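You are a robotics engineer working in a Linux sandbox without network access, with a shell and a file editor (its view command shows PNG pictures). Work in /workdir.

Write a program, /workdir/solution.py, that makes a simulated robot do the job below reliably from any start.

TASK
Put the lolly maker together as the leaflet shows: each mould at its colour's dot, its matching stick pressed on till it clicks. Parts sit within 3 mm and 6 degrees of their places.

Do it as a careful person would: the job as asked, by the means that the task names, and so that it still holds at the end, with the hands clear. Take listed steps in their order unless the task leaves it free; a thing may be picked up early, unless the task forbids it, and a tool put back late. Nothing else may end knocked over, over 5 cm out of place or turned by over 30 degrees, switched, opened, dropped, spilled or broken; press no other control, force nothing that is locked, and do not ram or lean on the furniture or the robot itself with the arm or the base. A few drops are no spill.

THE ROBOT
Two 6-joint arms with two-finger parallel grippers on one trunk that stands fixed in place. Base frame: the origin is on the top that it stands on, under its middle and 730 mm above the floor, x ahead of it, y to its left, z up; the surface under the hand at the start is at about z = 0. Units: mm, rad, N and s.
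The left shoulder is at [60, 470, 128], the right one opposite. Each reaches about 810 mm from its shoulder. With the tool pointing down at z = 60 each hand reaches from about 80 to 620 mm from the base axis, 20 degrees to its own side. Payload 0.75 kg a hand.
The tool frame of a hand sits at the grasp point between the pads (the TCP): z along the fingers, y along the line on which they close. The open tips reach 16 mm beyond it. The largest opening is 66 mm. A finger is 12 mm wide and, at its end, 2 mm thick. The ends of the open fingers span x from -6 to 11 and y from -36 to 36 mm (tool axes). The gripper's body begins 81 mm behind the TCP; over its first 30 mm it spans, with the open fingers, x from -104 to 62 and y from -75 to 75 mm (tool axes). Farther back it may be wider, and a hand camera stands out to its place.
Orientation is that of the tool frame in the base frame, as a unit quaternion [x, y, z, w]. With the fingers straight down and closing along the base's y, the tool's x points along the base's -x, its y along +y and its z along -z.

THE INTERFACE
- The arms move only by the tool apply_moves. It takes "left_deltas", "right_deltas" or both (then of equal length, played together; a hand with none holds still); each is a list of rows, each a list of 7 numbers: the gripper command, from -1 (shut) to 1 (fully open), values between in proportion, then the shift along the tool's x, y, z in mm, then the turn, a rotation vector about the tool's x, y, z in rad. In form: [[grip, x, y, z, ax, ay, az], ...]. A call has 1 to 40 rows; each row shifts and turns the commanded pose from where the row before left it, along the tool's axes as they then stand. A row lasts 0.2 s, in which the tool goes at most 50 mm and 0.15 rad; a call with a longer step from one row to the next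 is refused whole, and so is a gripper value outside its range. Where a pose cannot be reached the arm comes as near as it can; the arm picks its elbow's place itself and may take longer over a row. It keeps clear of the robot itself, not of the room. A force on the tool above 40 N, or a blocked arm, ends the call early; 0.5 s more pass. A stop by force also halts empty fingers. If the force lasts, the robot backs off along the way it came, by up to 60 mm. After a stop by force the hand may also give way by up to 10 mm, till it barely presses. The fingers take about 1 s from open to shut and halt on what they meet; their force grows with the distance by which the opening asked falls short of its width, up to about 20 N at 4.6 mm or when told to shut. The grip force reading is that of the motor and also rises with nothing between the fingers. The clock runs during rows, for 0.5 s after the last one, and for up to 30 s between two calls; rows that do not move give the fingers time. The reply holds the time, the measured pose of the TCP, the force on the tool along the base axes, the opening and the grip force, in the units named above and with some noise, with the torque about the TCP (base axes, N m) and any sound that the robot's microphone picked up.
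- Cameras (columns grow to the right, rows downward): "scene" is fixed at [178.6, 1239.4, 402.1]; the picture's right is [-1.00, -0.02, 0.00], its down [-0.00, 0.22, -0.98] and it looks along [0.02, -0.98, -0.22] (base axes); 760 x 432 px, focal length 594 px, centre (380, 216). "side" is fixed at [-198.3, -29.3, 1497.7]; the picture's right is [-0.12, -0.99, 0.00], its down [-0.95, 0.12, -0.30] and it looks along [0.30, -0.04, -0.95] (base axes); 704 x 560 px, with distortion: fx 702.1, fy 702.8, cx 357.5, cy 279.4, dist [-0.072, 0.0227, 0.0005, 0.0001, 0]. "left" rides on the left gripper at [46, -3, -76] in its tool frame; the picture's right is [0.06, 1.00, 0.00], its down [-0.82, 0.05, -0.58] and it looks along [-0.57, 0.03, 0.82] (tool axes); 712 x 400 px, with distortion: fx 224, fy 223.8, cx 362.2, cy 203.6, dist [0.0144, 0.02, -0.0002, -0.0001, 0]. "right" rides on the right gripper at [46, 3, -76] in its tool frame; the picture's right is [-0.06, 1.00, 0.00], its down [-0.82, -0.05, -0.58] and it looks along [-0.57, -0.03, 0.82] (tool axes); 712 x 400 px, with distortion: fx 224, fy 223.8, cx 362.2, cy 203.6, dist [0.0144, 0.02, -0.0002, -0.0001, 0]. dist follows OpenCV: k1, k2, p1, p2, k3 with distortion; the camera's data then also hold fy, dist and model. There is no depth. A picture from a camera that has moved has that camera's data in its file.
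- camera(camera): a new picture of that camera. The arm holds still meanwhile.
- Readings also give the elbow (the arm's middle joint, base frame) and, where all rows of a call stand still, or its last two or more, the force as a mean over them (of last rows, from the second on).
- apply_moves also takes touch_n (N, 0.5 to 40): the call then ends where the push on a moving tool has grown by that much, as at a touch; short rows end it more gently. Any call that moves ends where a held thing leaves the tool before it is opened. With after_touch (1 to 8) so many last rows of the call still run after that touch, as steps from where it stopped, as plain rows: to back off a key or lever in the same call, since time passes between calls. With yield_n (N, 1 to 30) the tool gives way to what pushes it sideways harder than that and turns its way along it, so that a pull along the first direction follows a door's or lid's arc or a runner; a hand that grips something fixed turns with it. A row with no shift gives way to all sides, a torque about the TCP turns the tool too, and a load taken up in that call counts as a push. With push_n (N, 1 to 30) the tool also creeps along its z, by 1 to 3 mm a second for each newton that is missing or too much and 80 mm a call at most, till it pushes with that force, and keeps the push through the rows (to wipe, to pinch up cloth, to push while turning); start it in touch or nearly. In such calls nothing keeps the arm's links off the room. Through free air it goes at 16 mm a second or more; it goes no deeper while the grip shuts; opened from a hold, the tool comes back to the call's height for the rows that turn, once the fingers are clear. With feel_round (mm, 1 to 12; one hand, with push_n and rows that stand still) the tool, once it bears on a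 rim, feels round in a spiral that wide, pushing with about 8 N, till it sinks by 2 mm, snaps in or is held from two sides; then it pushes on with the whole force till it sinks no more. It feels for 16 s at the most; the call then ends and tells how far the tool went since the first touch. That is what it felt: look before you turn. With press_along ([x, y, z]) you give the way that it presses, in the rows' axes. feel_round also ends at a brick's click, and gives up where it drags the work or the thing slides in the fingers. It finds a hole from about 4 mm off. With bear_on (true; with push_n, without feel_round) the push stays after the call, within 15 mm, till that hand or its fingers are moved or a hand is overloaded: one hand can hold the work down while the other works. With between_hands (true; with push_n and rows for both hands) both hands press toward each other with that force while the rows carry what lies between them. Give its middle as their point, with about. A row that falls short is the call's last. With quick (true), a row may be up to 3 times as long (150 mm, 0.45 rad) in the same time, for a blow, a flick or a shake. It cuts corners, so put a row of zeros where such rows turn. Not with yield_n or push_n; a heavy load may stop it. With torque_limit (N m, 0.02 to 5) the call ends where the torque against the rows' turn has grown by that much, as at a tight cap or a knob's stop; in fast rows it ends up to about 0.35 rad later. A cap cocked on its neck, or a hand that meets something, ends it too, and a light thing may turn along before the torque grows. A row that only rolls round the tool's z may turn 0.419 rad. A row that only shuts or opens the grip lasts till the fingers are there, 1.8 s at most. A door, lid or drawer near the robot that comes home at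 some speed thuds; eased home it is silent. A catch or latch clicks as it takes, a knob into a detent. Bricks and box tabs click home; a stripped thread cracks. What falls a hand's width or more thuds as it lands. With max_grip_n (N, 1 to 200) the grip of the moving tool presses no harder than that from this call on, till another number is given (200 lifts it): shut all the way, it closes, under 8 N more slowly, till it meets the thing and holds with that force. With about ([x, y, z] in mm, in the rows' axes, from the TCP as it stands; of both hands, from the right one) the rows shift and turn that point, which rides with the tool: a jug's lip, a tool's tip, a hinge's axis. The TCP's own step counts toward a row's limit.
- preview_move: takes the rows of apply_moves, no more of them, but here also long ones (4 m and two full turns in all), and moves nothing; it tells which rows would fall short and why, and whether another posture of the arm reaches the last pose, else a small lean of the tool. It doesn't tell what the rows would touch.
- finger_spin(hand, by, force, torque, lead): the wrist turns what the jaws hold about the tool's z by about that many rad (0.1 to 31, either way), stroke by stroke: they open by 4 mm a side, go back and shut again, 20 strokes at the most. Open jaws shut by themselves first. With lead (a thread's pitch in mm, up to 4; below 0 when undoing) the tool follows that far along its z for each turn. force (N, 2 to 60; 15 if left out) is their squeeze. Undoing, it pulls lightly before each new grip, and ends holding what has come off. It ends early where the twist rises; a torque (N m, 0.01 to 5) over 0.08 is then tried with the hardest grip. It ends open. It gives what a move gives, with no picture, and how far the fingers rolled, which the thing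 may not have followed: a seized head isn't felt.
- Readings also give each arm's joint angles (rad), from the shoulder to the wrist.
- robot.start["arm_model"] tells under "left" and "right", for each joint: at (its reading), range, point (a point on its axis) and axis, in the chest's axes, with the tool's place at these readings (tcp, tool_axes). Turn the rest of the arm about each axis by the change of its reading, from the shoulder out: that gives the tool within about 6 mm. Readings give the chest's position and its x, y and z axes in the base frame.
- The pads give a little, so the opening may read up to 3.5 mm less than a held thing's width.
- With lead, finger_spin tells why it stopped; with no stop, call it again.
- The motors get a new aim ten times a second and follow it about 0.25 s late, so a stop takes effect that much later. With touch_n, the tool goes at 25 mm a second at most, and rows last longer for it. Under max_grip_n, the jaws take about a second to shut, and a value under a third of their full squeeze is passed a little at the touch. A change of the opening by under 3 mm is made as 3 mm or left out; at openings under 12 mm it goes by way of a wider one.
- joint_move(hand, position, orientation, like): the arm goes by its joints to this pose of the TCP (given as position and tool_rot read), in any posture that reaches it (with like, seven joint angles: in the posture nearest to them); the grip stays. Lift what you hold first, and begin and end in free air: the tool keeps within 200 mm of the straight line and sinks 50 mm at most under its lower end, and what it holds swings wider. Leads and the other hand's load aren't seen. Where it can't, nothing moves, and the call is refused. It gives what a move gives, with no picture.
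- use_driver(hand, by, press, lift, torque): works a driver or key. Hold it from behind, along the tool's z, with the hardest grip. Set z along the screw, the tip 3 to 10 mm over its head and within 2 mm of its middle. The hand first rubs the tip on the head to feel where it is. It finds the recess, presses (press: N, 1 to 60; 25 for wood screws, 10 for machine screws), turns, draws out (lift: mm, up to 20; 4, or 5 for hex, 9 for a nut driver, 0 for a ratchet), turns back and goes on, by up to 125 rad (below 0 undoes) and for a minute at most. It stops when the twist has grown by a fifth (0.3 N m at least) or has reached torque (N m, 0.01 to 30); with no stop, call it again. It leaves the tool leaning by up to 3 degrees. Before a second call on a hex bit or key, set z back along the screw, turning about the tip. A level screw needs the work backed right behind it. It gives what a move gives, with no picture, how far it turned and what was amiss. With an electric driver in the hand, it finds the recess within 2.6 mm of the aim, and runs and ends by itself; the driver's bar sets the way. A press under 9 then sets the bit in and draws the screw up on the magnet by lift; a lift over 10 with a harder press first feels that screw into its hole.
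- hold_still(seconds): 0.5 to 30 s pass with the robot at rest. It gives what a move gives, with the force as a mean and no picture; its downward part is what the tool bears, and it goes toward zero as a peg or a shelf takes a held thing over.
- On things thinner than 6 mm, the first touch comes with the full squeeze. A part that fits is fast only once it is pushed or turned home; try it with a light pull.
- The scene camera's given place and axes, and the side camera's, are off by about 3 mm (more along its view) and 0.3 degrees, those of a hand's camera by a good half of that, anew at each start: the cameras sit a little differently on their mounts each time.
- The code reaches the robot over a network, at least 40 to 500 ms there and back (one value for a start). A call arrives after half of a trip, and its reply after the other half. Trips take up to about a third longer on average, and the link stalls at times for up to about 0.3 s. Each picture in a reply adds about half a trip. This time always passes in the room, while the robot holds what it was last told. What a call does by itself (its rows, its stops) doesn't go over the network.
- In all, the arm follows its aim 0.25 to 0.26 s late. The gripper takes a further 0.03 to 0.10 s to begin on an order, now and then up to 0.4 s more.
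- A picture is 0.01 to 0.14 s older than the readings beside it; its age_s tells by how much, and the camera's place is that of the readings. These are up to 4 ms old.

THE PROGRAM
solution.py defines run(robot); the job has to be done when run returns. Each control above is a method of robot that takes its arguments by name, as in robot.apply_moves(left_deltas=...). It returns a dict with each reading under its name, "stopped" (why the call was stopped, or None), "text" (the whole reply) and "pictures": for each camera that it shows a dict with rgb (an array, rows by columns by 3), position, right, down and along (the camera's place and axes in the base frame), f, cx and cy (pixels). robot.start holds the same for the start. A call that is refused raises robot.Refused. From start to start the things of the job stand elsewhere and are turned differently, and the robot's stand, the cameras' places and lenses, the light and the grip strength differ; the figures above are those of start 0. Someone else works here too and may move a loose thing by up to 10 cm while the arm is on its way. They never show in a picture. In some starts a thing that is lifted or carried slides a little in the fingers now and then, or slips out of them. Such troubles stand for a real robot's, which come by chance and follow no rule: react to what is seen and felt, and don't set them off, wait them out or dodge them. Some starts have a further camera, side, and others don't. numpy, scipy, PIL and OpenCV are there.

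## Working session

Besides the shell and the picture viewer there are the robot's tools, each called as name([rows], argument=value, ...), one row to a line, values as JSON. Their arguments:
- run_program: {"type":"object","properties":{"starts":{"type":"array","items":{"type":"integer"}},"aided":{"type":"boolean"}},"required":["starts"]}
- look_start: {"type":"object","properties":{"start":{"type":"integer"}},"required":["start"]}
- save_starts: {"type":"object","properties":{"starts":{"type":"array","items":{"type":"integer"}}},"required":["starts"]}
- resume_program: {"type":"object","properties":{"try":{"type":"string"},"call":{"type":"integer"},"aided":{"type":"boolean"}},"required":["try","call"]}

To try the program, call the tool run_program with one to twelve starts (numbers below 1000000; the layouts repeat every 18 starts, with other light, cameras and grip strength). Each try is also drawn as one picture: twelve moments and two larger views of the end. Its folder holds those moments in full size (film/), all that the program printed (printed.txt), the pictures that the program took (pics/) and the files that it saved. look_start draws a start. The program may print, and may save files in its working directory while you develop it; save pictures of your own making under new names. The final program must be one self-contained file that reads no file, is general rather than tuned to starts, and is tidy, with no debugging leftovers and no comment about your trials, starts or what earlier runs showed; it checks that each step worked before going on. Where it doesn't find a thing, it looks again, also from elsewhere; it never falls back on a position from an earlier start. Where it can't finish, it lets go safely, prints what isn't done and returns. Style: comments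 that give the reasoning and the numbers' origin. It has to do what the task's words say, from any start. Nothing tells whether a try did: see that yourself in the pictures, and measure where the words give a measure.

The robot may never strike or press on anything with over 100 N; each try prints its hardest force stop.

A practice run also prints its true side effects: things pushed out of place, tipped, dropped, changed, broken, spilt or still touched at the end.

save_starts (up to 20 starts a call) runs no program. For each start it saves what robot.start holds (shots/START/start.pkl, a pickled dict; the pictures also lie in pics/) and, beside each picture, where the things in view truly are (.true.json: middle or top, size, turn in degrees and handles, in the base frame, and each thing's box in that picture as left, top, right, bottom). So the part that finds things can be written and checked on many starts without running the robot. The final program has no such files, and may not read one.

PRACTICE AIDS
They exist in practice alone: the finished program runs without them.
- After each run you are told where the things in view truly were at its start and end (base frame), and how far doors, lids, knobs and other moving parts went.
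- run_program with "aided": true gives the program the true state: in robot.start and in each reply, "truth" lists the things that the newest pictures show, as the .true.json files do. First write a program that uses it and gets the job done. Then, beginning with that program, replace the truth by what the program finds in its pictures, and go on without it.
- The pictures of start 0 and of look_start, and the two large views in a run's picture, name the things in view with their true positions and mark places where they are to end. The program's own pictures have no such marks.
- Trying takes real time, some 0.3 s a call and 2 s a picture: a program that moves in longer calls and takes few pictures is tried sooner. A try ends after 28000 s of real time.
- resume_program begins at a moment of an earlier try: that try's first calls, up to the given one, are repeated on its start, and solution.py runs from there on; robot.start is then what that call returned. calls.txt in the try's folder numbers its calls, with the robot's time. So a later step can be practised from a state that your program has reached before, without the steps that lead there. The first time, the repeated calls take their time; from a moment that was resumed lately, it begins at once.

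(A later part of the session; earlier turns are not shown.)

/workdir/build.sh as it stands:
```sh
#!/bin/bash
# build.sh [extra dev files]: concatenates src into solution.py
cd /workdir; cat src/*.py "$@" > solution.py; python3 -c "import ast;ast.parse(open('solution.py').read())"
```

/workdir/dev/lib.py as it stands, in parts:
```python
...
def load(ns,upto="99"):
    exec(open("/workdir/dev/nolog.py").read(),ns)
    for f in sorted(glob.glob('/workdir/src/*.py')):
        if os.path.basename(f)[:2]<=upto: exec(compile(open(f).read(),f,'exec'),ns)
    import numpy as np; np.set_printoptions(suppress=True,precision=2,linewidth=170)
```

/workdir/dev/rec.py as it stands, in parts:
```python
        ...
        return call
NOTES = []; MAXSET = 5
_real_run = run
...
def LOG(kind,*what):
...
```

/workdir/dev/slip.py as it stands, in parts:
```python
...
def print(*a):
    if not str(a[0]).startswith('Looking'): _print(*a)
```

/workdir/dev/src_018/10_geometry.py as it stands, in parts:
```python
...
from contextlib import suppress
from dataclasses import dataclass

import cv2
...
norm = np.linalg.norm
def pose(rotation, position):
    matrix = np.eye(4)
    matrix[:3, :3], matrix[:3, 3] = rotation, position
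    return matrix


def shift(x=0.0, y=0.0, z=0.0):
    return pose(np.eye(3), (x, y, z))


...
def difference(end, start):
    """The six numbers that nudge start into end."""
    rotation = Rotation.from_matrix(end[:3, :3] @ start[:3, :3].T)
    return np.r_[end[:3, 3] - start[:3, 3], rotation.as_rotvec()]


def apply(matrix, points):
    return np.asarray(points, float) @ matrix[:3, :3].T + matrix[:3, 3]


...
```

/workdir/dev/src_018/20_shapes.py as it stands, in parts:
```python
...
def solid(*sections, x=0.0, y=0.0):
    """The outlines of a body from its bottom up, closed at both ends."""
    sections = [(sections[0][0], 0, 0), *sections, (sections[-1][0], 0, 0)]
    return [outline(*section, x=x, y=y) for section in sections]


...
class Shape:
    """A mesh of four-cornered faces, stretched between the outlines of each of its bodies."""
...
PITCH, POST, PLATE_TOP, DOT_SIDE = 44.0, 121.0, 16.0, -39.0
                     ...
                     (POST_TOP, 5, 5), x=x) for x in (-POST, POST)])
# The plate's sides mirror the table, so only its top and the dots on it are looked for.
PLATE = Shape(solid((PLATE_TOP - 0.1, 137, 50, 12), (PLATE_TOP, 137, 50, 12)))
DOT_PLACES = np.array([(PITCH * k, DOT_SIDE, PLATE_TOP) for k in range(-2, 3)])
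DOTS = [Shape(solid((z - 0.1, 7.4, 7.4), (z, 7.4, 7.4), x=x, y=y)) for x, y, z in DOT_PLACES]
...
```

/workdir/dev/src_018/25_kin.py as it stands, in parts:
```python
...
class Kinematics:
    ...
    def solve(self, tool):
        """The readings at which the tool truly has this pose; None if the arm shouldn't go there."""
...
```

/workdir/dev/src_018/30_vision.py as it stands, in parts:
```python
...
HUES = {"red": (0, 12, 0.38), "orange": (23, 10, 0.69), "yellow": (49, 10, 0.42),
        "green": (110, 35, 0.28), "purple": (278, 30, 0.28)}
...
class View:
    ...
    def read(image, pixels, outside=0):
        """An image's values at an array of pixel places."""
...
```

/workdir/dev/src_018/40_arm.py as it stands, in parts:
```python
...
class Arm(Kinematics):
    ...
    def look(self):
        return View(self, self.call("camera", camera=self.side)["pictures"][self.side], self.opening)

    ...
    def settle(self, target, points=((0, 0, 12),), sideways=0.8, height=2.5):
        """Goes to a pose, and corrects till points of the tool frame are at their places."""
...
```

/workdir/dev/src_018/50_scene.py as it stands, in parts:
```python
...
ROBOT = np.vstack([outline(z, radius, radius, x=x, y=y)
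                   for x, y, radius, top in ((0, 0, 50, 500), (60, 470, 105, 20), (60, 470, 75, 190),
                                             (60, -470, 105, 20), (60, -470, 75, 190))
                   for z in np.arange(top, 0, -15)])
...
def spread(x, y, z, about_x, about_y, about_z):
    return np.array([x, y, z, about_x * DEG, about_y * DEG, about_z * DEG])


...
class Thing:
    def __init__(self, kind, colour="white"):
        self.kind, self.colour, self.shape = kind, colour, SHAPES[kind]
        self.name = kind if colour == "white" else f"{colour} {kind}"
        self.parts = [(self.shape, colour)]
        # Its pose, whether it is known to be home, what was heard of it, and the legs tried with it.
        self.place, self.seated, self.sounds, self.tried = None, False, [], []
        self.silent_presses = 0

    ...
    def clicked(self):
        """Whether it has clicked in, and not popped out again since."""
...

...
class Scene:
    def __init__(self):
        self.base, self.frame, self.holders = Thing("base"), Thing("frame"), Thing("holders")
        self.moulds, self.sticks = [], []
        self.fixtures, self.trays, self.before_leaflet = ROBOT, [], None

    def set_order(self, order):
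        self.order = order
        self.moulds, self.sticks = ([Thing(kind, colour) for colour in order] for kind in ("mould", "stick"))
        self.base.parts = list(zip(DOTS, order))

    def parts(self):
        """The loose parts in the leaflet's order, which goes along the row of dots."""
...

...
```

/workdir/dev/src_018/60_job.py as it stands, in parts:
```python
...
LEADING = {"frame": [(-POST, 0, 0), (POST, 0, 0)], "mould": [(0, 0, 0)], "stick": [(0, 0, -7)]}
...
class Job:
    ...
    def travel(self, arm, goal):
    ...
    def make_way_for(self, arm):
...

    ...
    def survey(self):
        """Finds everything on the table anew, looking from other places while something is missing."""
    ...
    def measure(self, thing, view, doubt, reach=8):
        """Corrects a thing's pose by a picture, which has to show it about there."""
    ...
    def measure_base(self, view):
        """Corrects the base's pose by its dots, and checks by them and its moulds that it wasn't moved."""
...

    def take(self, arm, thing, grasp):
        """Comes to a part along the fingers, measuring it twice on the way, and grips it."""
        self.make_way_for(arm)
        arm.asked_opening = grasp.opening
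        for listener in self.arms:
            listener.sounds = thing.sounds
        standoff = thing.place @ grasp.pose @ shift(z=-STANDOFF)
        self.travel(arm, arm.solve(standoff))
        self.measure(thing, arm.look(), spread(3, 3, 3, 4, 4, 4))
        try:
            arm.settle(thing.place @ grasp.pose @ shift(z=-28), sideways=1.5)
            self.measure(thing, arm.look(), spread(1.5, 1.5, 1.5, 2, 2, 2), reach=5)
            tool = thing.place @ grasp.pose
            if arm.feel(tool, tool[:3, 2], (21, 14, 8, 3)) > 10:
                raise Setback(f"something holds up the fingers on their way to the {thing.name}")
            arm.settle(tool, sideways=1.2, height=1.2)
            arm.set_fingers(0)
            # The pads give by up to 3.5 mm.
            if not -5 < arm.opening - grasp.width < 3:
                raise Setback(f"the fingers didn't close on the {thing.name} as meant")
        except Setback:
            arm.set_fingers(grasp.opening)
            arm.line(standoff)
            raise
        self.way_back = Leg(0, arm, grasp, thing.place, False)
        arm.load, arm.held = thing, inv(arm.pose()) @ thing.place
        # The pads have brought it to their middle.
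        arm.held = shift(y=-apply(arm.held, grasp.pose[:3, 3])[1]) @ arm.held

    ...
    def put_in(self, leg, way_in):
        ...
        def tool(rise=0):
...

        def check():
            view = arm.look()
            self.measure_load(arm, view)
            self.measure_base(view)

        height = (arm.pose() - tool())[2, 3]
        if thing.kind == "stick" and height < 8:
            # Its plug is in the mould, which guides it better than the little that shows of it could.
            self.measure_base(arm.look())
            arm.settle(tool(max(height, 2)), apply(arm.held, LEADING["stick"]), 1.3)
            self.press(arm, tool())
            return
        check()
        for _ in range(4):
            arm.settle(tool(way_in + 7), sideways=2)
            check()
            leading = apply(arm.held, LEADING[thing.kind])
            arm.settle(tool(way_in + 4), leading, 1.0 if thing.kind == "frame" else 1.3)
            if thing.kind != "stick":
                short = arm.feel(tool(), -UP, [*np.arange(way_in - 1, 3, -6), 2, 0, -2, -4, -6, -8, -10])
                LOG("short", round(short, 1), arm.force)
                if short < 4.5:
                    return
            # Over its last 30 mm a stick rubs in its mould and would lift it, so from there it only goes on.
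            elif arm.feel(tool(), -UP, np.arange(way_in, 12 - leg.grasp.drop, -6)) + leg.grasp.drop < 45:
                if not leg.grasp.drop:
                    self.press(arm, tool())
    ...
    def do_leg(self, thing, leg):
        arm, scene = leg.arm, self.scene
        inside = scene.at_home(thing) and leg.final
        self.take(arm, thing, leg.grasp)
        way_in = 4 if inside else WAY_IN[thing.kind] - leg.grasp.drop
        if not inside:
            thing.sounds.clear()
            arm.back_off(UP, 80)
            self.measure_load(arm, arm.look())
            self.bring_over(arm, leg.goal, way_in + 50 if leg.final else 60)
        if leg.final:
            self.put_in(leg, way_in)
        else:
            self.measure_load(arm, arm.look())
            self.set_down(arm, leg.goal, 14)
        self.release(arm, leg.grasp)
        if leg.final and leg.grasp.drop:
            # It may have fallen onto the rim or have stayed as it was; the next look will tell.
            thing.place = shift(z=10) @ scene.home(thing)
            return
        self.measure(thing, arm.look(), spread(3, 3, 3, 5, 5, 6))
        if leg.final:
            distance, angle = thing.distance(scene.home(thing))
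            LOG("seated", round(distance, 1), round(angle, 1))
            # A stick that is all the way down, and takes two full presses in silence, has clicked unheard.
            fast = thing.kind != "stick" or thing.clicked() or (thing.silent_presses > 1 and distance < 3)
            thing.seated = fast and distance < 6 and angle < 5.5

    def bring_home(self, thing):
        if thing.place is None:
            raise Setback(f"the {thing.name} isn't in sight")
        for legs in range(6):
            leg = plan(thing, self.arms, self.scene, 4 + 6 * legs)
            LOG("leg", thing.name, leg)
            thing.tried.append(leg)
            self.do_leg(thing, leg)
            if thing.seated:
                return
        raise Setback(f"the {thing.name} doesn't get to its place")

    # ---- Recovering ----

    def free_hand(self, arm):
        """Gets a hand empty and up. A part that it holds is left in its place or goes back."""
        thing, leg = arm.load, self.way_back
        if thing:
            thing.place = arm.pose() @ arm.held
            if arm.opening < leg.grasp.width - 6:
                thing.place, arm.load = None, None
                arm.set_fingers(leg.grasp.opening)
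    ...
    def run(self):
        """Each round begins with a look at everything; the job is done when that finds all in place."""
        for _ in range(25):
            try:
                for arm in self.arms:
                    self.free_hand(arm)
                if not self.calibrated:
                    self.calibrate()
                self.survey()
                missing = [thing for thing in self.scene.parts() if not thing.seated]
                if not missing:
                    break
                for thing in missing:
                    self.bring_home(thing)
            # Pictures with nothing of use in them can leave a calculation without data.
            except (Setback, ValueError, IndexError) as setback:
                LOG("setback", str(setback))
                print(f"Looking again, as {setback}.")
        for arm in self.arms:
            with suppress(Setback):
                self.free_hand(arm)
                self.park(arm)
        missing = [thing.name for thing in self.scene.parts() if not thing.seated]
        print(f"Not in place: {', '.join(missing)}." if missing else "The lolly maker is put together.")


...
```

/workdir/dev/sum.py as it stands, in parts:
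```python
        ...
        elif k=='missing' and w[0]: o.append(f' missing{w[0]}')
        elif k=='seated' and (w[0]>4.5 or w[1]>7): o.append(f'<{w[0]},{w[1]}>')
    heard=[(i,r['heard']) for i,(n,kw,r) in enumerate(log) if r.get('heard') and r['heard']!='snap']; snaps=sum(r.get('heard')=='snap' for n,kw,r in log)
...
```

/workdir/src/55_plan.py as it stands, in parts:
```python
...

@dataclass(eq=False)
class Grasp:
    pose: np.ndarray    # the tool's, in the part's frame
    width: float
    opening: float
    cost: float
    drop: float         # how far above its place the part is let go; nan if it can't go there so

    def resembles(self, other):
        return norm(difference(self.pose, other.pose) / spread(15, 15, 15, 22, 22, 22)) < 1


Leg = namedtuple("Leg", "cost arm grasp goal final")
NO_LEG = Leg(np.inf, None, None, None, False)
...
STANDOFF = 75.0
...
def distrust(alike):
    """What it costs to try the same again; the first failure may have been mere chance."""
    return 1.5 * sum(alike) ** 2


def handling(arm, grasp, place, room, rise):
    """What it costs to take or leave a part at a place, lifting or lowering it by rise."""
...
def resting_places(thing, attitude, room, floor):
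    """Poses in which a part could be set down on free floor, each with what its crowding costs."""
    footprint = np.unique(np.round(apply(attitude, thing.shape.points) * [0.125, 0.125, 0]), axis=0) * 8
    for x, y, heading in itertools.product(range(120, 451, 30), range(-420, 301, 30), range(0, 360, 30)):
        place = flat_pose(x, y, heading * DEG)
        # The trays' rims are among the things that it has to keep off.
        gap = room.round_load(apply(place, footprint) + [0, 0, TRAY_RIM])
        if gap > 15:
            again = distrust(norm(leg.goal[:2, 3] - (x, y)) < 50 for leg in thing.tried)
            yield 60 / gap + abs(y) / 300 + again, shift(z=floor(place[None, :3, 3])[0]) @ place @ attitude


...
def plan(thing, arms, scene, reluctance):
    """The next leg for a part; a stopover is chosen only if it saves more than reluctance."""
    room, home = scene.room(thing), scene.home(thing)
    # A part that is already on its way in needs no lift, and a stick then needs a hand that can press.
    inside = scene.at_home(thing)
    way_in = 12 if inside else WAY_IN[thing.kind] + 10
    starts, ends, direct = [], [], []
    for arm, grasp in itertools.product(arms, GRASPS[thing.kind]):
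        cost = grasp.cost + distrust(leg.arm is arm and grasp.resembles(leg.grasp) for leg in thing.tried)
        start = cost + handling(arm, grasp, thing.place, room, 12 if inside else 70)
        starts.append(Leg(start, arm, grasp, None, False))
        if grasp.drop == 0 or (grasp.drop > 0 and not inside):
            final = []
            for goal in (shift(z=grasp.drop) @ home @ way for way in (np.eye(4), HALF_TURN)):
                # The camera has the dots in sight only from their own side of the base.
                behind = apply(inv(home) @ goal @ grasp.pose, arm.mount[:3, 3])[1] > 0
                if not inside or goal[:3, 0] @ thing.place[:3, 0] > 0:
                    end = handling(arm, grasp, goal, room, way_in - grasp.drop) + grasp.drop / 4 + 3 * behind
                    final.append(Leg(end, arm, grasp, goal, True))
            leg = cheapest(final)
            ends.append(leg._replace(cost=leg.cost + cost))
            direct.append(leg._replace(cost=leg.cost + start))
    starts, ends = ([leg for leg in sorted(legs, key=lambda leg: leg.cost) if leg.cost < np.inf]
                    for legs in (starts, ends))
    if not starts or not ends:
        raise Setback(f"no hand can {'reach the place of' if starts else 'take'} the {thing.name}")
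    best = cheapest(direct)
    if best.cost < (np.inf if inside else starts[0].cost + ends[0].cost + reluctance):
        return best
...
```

```bash
cd /workdir && python3 - <<'E'
def sub(p,*pairs):
    s=open(p).read()
    for a,b in pairs:
        assert s.count(a)==1,(p,a,s.count(a))
        s=s.replace(a,b)
    open(p,'w').write(s)
sub('src/55_plan.py',
('''@dataclass(eq=False)
class Grasp:
    pose: np.ndarray    # the tool's, in the part's frame
    width: float
    opening: float
    cost: float
    drop: float         # how far above its place the part is let go; nan if it can't go there so

    def resembles(self, other):
        return norm(difference(self.pose, other.pose) / spread(15, 15, 15, 22, 22, 22)) < 1


Leg =''','''# A grasp's pose is the tool's in the part's frame. Its drop is how far above its place the part is
# let go, and nan if the part can't be brought to its place in that grasp.
Grasp = namedtuple("Grasp", "pose width opening cost drop")
Leg ='''),
('return 1.5 * sum(alike) ** 2','return sum(alike) ** 3'),
('again = distrust(norm(leg.goal[:2, 3] - (x, y)) < 50 for leg in thing.tried)','again = distrust(norm(tool[:2, 3] - (x, y)) < 50 for _, tool in thing.tried)'),
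('''reluctance."""
    room, home = scene.room(thing), scene.home(thing)
''','''reluctance."""
    def again(arm, tool):
        return distrust(other is arm and norm(difference(tool, before) / spread(20, 20, 20, 22, 22, 22)) < 1
                        for other, before in thing.tried)

    room, home = scene.room(thing), scene.home(thing)
'''),
('''        cost = grasp.cost + distrust(leg.arm is arm and grasp.resembles(leg.grasp) for leg in thing.tried)
        start = cost + handling(arm, grasp, thing.place, room, 12 if inside else 70)
''','''        start = (grasp.cost + again(arm, thing.place @ grasp.pose)
                 + handling(arm, grasp, thing.place, room, 12 if inside else 70))
'''),
('''                    final.append(Leg(end, arm, grasp, goal, True))
''','''                    final.append(Leg(end if inside else end + again(arm, goal @ grasp.pose), arm, grasp, goal, True))
'''),
('ends.append(leg._replace(cost=leg.cost + cost))','ends.append(leg._replace(cost=leg.cost + grasp.cost))'),
)
sub('src/10_geometry.py',('from dataclasses import dataclass\n',''))
sub('src/20_shapes.py',('''# The plate's sides mirror the table, so only its top and the dots on it are looked for.
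PLATE = Shape(solid((PLATE_TOP - 0.1, 137, 50, 12), (PLATE_TOP, 137, 50, 12)))
''','''# The plate mirrors the table and the lamps, so the base is measured by its dots alone.
'''))
sub('src/50_scene.py',
("# Its pose, whether it is known to be home, what was heard of it, and the legs tried with it.","# Its pose, whether it is known to be home, what was heard of it, and each arm and tool pose\n        # by which it was to be taken or put down."),
('''        self.moulds, self.sticks = [], []
        self.fixtures, self.trays, self.before_leaflet = ROBOT, [], None

    def set_order(self, order):
''','''        self.fixtures, self.trays, self.before_leaflet = ROBOT, [], None
        self.set_order(tuple(HUES))

    def set_order(self, order):
        """Takes in the order of the base's dots."""
'''))
sub('src/60_job.py',
('''        """Comes to a part along the fingers, measuring it twice on the way, and grips it."""
        self.make_way_for(arm)
        arm.asked_opening = grasp.opening
        for listener in self.arms:
            listener.sounds = thing.sounds
        standoff = thing.place @ grasp.pose @ shift(z=-STANDOFF)
        self.travel(arm, arm.solve(standoff))
        self.measure(thing, arm.look(), spread(3, 3, 3, 4, 4, 4))
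''','''        """Comes to a part along the fingers, measuring it twice on the way, and grips it."""
        thing.tried.append((arm, thing.place @ grasp.pose))
        for listener in self.arms:
            listener.sounds = thing.sounds
        standoff = self.stand_off(arm, thing, grasp)
        self.measure(thing, arm.look(), spread(3, 3, 3, 4, 4, 4))
'''),
('''    def take(self, arm, thing, grasp):
''','''    def stand_off(self, arm, thing, grasp):
        """Goes to where the hand sets out from for a grasp, and returns that pose."""
        self.make_way_for(arm)
        arm.asked_opening = grasp.opening
        standoff = thing.place @ grasp.pose @ shift(z=-STANDOFF)
        self.travel(arm, arm.solve(standoff))
        return standoff

    def take(self, arm, thing, grasp):
'''),
('''            arm.settle(tool(max(height, 2)), apply(arm.held, LEADING["stick"]), 1.3)
''','''            arm.settle(tool(max(height, 2)), apply(arm.held, LEADING["stick"]), 2.5)
'''),
('''        if not inside:
            thing.sounds.clear()
''','''        if not inside:
            thing.tried.append((arm, leg.goal @ leg.grasp.pose))
            thing.sounds.clear()
'''),
('''            return
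        self.measure(thing, arm.look(), spread(3, 3, 3, 5, 5, 6))
        if leg.final:
            distance, angle = thing.distance(scene.home(thing))
            LOG("seated", round(distance, 1), round(angle, 1))
            # A stick that is all the way down, and takes two full presses in silence, has clicked unheard.
            fast = thing.kind != "stick" or thing.clicked() or (thing.silent_presses > 1 and distance < 3)
            thing.seated = fast and distance < 6 and angle < 5.5
''','''        else:
            self.check(thing, arm.look())

    def check(self, thing, view):
        """Measures a part that has been let go, and notes whether it sits in its place."""
        thing.seated = False
        self.measure(thing, view, spread(3, 3, 3, 5, 5, 6))
        distance, angle = thing.distance(self.scene.home(thing))
        LOG("seated", round(distance, 1), round(angle, 1))
        # A stick that is all the way down, and takes two full presses in silence, has clicked unheard.
        fast = thing.kind != "stick" or thing.clicked() or (thing.silent_presses > 1 and distance < 3)
        # The look is good to 3 mm and a degree. Posts and rings hold a part that is down and straight
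        # to within 1.5 mm, so the angle is what tells.
        thing.seated = fast and distance < 6 and angle < 5
'''),
('''            thing.tried.append(leg)
''',''),
('''    # ---- Recovering ----
''','''    def inspect(self):
        """Looks closely at each stick once more, as the work beside it may have jogged its mould."""
        for stick in self.scene.sticks:
            leg = plan(stick, self.arms, self.scene, 0)
            LOG("inspect", stick.name)
            self.stand_off(leg.arm, stick, leg.grasp)
            view = leg.arm.look()
            self.measure_base(view)
            self.check(stick, view)

    # ---- Recovering ----
'''),
('''                self.survey()
                missing =''','''                self.survey()
                if all(thing.seated for thing in self.scene.parts()):
                    self.inspect()
                missing ='''),
('''        def check():
            view''','''        def measure():
            view'''),
('''            return
        check()
        for _ in range(4):
            arm.settle(tool(way_in + 7), sideways=2)
            check()
''','''            return
        measure()
        for _ in range(4):
            arm.settle(tool(way_in + 7), sideways=2)
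            measure()
'''),
('except (Setback, ValueError, IndexError) as','except (Setback, ValueError, IndexError, cv2.error) as'),
)
E
grep -n "PLATE\b\|leg.goal @\|tried" src/*.py; sed -n '/def do_leg/,/def check/p' src/60_job.py
```

```text
src/50_scene.py:105:        self.place, self.seated, self.sounds, self.tried = None, False, [], []
src/50_scene.py:283:            # On the base much of a part is hidden, so its own place is tried in any case.
src/55_plan.py:104:            again = distrust(norm(tool[:2, 3] - (x, y)) < 50 for _, tool in thing.tried)
src/55_plan.py:137:                        for other, before in thing.tried)
src/60_job.py:231:        thing.tried.append((arm, thing.place @ grasp.pose))
src/60_job.py:339:            thing.tried.append((arm, leg.goal @ leg.grasp.pose))
    def do_leg(self, thing, leg):
        arm, scene = leg.arm, self.scene
        inside = scene.at_home(thing) and leg.final
        self.take(arm, thing, leg.grasp)
        way_in = 4 if inside else WAY_IN[thing.kind] - leg.grasp.drop
        if not inside:
            thing.tried.append((arm, leg.goal @ leg.grasp.pose))
            thing.sounds.clear()
            arm.back_off(UP, 80)
            self.measure_load(arm, arm.look())
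            self.bring_over(arm, leg.goal, way_in + 50 if leg.final else 60)
        if leg.final:
            self.put_in(leg, way_in)
        else:
            self.measure_load(arm, arm.look())
            self.set_down(arm, leg.goal, 14)
        self.release(arm, leg.grasp)
        if leg.final and leg.grasp.drop:
            # It may have fallen onto the rim or have stayed as it was; the next look will tell.
            thing.place = shift(z=10) @ scene.home(thing)
        else:
            self.check(thing, arm.look())

    def check(self, thing, view):
```

```bash
cd /workdir && sed -i "s/elif k=='seated' and (w\[0\]>4.5 or w\[1\]>7)/elif k=='inspect': o.append(' i'); last=None\n        elif k=='seated' and w[0]<25 and (w[0]>4.5 or w[1]>4)/" dev/sum.py; python3 dev/sum.py 018_start38 018_start29 | cut -c1-600; python3 dev/ins.py runs/018_start38 462 480 md | cut -c1-150
```

```text
018_start38 777  f:Lx0@>Rx0 rm:Lx0 om:Ly15 ym:Ly30 gm:Ly30 pm:Lx0@>Ry0 rs:Rx0 os:Ry57>Rx0 ys:Rby105@ !!476 the fingers didn't close on the yellow stick as meant!! ys:Rby135@>Ry63>Rx0 gs:Ry63>Rx0 ps:Ry63>Rx0 
   => snaps 5 worst 2.5/2 ['green mould 2.5/0']  The lolly maker is put together.
018_start29 933  f:Lx0@ !!111 stopped in row 9 (left hand): the held thing left the tool; the commanded p!! f:Lx0@>Rx0 !!206 stopped in row 6 (right hand): the held thing left the tool; the commanded !! f:Rx0 rm:Lx0 om:Ly30 ym:Ly30 gm:Ly30 pm:Ry45 rs:Rby90@>Ly70>Rx0 os:Rby105@>Rby120@>Ly70>Rx0 ys:Ry63>Rx0 gs:Ry70>Rx0 ps:Rby105@>Ry63>Rx0 
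   => snaps 5 worst 1.4/4  Counter({'thud': 1}) The lolly maker is put together.
462   r rows10 [271.3 -55.9 196.9] F[ 1.  0. -8.] o24.5 g0.1  
463 fit orange stick n37 sh1.00 moved 1.6/1.8 z100.4 0.2,1.6,1.4 ax2.0 ro1.8
464 seated 2.7 1.5
464 LEG yellow stick Rby105 27.2 False
464   r rows13 [ 418.1 -391.9  111.9] F[14.  3. -0.] o24.5 g0.0  
465 fit yellow stick n131 sh1.00 moved 1.2/0.7 z22.4 -0.5,0.8,0.4 ax0.4 ro1.6
466   r rows8 [ 421.5 -390.6   63.8] F[ 2. -0.  6.] o24.5 g0.1  
467 settle 0 [[0.3, 0.2, -0.5]]
467 fit yellow stick n178 sh0.97 moved 0.6/0.1 z22.2 0.1,0.9,0.3 ax0.4 ro1.8
468   r rows2 [ 422.2 -391.    56.4] F[3. 0. 5.] o24.5 g0.0  
469   r rows2 [ 422.7 -390.2   50. ] F[ 2. -0.  6.] o24.5 g0.0  
470   r rows2 [ 422.1 -391.1   44.3] F[2. 2. 6.] o24.5 g0.1  
471   r rows2 [ 423.6 -390.4   39.3] F[2. 1. 6.] o24.5 g0.0  
472   r rows1 [ 423.4 -389.7   36.5] F[2. 0. 5.] o24.5 g0.2  
473 settle 0 [[0.2, 0.1, 0.4]]
473   r rows3 [ 423.3 -389.7   36.1] F[ 1. -1.  5.] o3.8 g33.2  
474   r rows3 [ 423.5 -388.7   36.2] F[ 3. -0.  6.] o25.0 g0.0  
475   r rows12 [ 419.  -393.4  111.2] F[ 0.  0. -8.] o25.0 g0.1  
476 setback the fingers didn't close on the yellow stick as meant
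476   r rows11 [ 420.5 -394.8  192.1] F[ 1. -0. -8.] o25.0 g0.0  
477   r rows13 [198.3 -91.5 224.3] F[ -8. -13.  -7.] o66.0 g0.0  
479   r rows4 [245.2 -90.  227.2] F[ 2.  1. -5.] o66.0 g0.0  
```

View /workdir/v/t.png

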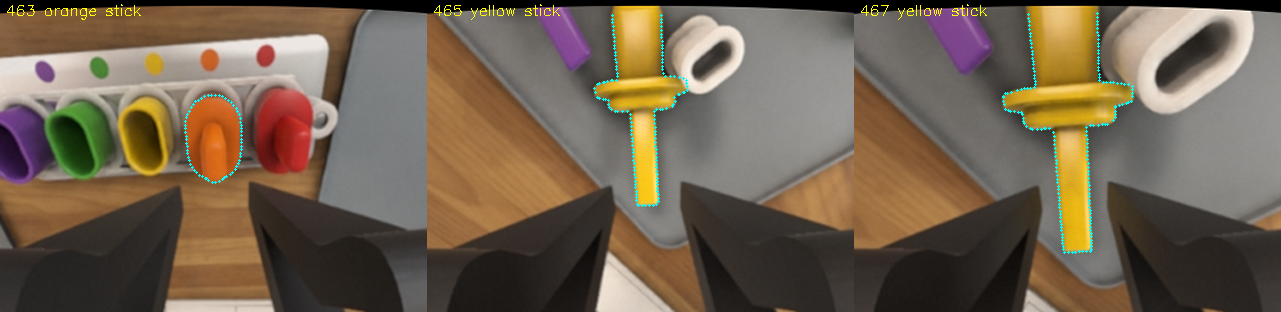

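```bash
cd /workdir && python3 - <<'E'
import pickle
log=pickle.load(open('runs/018_start38/calls.pkl','rb'))
for i in range(463,500):
    for t in log[i][2].get('truth') or []:
        if 'yellow' in t['name'] and 'stick' in t['name']: print(i,t['centre'],t['yaw'],t.get('tilt'))
notes=pickle.load(open('runs/018_start29/notes.pkl','rb'))
for k,w,i in notes:
    if k=='leg' and w[0]=='orange stick': print(i,w[:4],w[4][:3,3].round())
E
```

```text
463 [406.0, -408.0, 25.0] -125.0 108
464 [406.0, -408.0, 25.0] -125.0 108
465 [406.0, -408.0, 25.0] -125.0 108
466 [406.0, -408.0, 25.0] -125.0 108
467 [406.0, -408.0, 25.0] -125.0 108
468 [406.0, -408.0, 25.0] -125.0 108
469 [406.0, -408.0, 25.0] -125.0 108
470 [406.0, -408.0, 25.0] -125.0 108
471 [406.0, -408.0, 25.0] -125.0 108
472 [406.0, -408.0, 25.0] -125.0 108
473 [405.0, -409.0, 32.0] -36.0 99
474 [407.0, -419.0, 32.0] -32.0 112
475 [407.0, -419.0, 32.0] -32.0 112
476 [407.0, -419.0, 32.0] -32.0 112
477 [407.0, -419.0, 32.0] -32.0 112
478 [407.0, -419.0, 32.0] -32.0 112
479 [407.0, -419.0, 32.0] -32.0 112
480 [407.0, -419.0, 32.0] -32.0 112
481 [407.0, -419.0, 32.0] -32.0 112
482 [407.0, -419.0, 32.0] -32.0 112
483 [407.0, -419.0, 32.0] -32.0 112
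484 [407.0, -419.0, 32.0] -32.0 112
485 [407.0, -419.0, 32.0] -32.0 112
486 [407.0, -419.0, 32.0] -32.0 112
487 [407.0, -419.0, 32.0] -32.0 112
488 [407.0, -419.0, 32.0] -32.0 112
489 [407.0, -419.0, 32.0] -32.0 112
490 [407.0, -419.0, 32.0] -32.0 112
491 [407.0, -419.0, 32.0] -32.0 112
492 [407.0, -419.0, 32.0] -32.0 112
493 [407.0, -419.0, 32.0] -32.0 112
494 [407.0, -419.0, 32.0] -32.0 112
495 [407.0, -419.0, 32.0] -32.0 112
496 [407.0, -419.0, 32.0] -32.0 112
497 [407.0, -419.0, 32.0] -32.0 112
498 [407.0, -419.0, 32.0] -32.0 112
499 [407.0, -419.0, 32.0] -32.0 112
566 ('orange stick', 'Rby105', 27.3, False) [390. -90.  17.]
593 ('orange stick', 'Rby120', 33.5, False) [420.   0.  17.]
627 ('orange stick', 'Ly70', 14.3, True) [276. -56. 114.]
658 ('orange stick', 'Rx0', 2.9, True) [276. -56.  98.]
```

```bash
cd /workdir && (python3 dev/q1.py 16 3 > /tmp/q1a.txt 2>&1; cut -c1-330 /tmp/q1a.txt) && sed -i 's/MAXSET = 5/MAXSET = 8/' dev/rec.py && ./build.sh dev/rec.py && python3 -m pyflakes solution.py 2>&1 | head
```

```text
{'frame': 30, 'mould': 202, 'stick': 418}
16 39s ff:Lx0(9)@120,60>Rx0(1) rm:Ly0(5) om:Ly15(7) ym:Ly30(10) gm:Ly30(10) pm:Lx0(12)@180,0>Ry0(5) rs:Rby105(42)@450,-30>Ly70(13)>Rx0(3) os:Rby90(30)@420,-30>Ry63(14)>Rx0(3) ys:Rby120(27)@120,-210>Ry63(14)>Rx0(3) gs:Rby135(32)@120,-210>Ry70(13)>Rx0(3) ps:Rby105(26)@120,-90>Ry77(13)>Rx0(3)
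3 25s ff:Lx0(1) rm:Ly0(5) om:Ly0(5) ym:Ly0(5) gm:Ly15(7) pm:Ly30(8) rs:Rby135(27)@420,0>Ly77(13)>Lx0(3) os:Rby135(27)@420,0>Ly63(14)>Lx0(3) ys:Rby120(28)@150,-150>Ry63(14)>Rx0(3) gs:Rby75(26)@420,0>Ry70(13)>Rx0(3) ps:Ry77(13)>Rx0(3)
python3.13: No module named pyflakes
```

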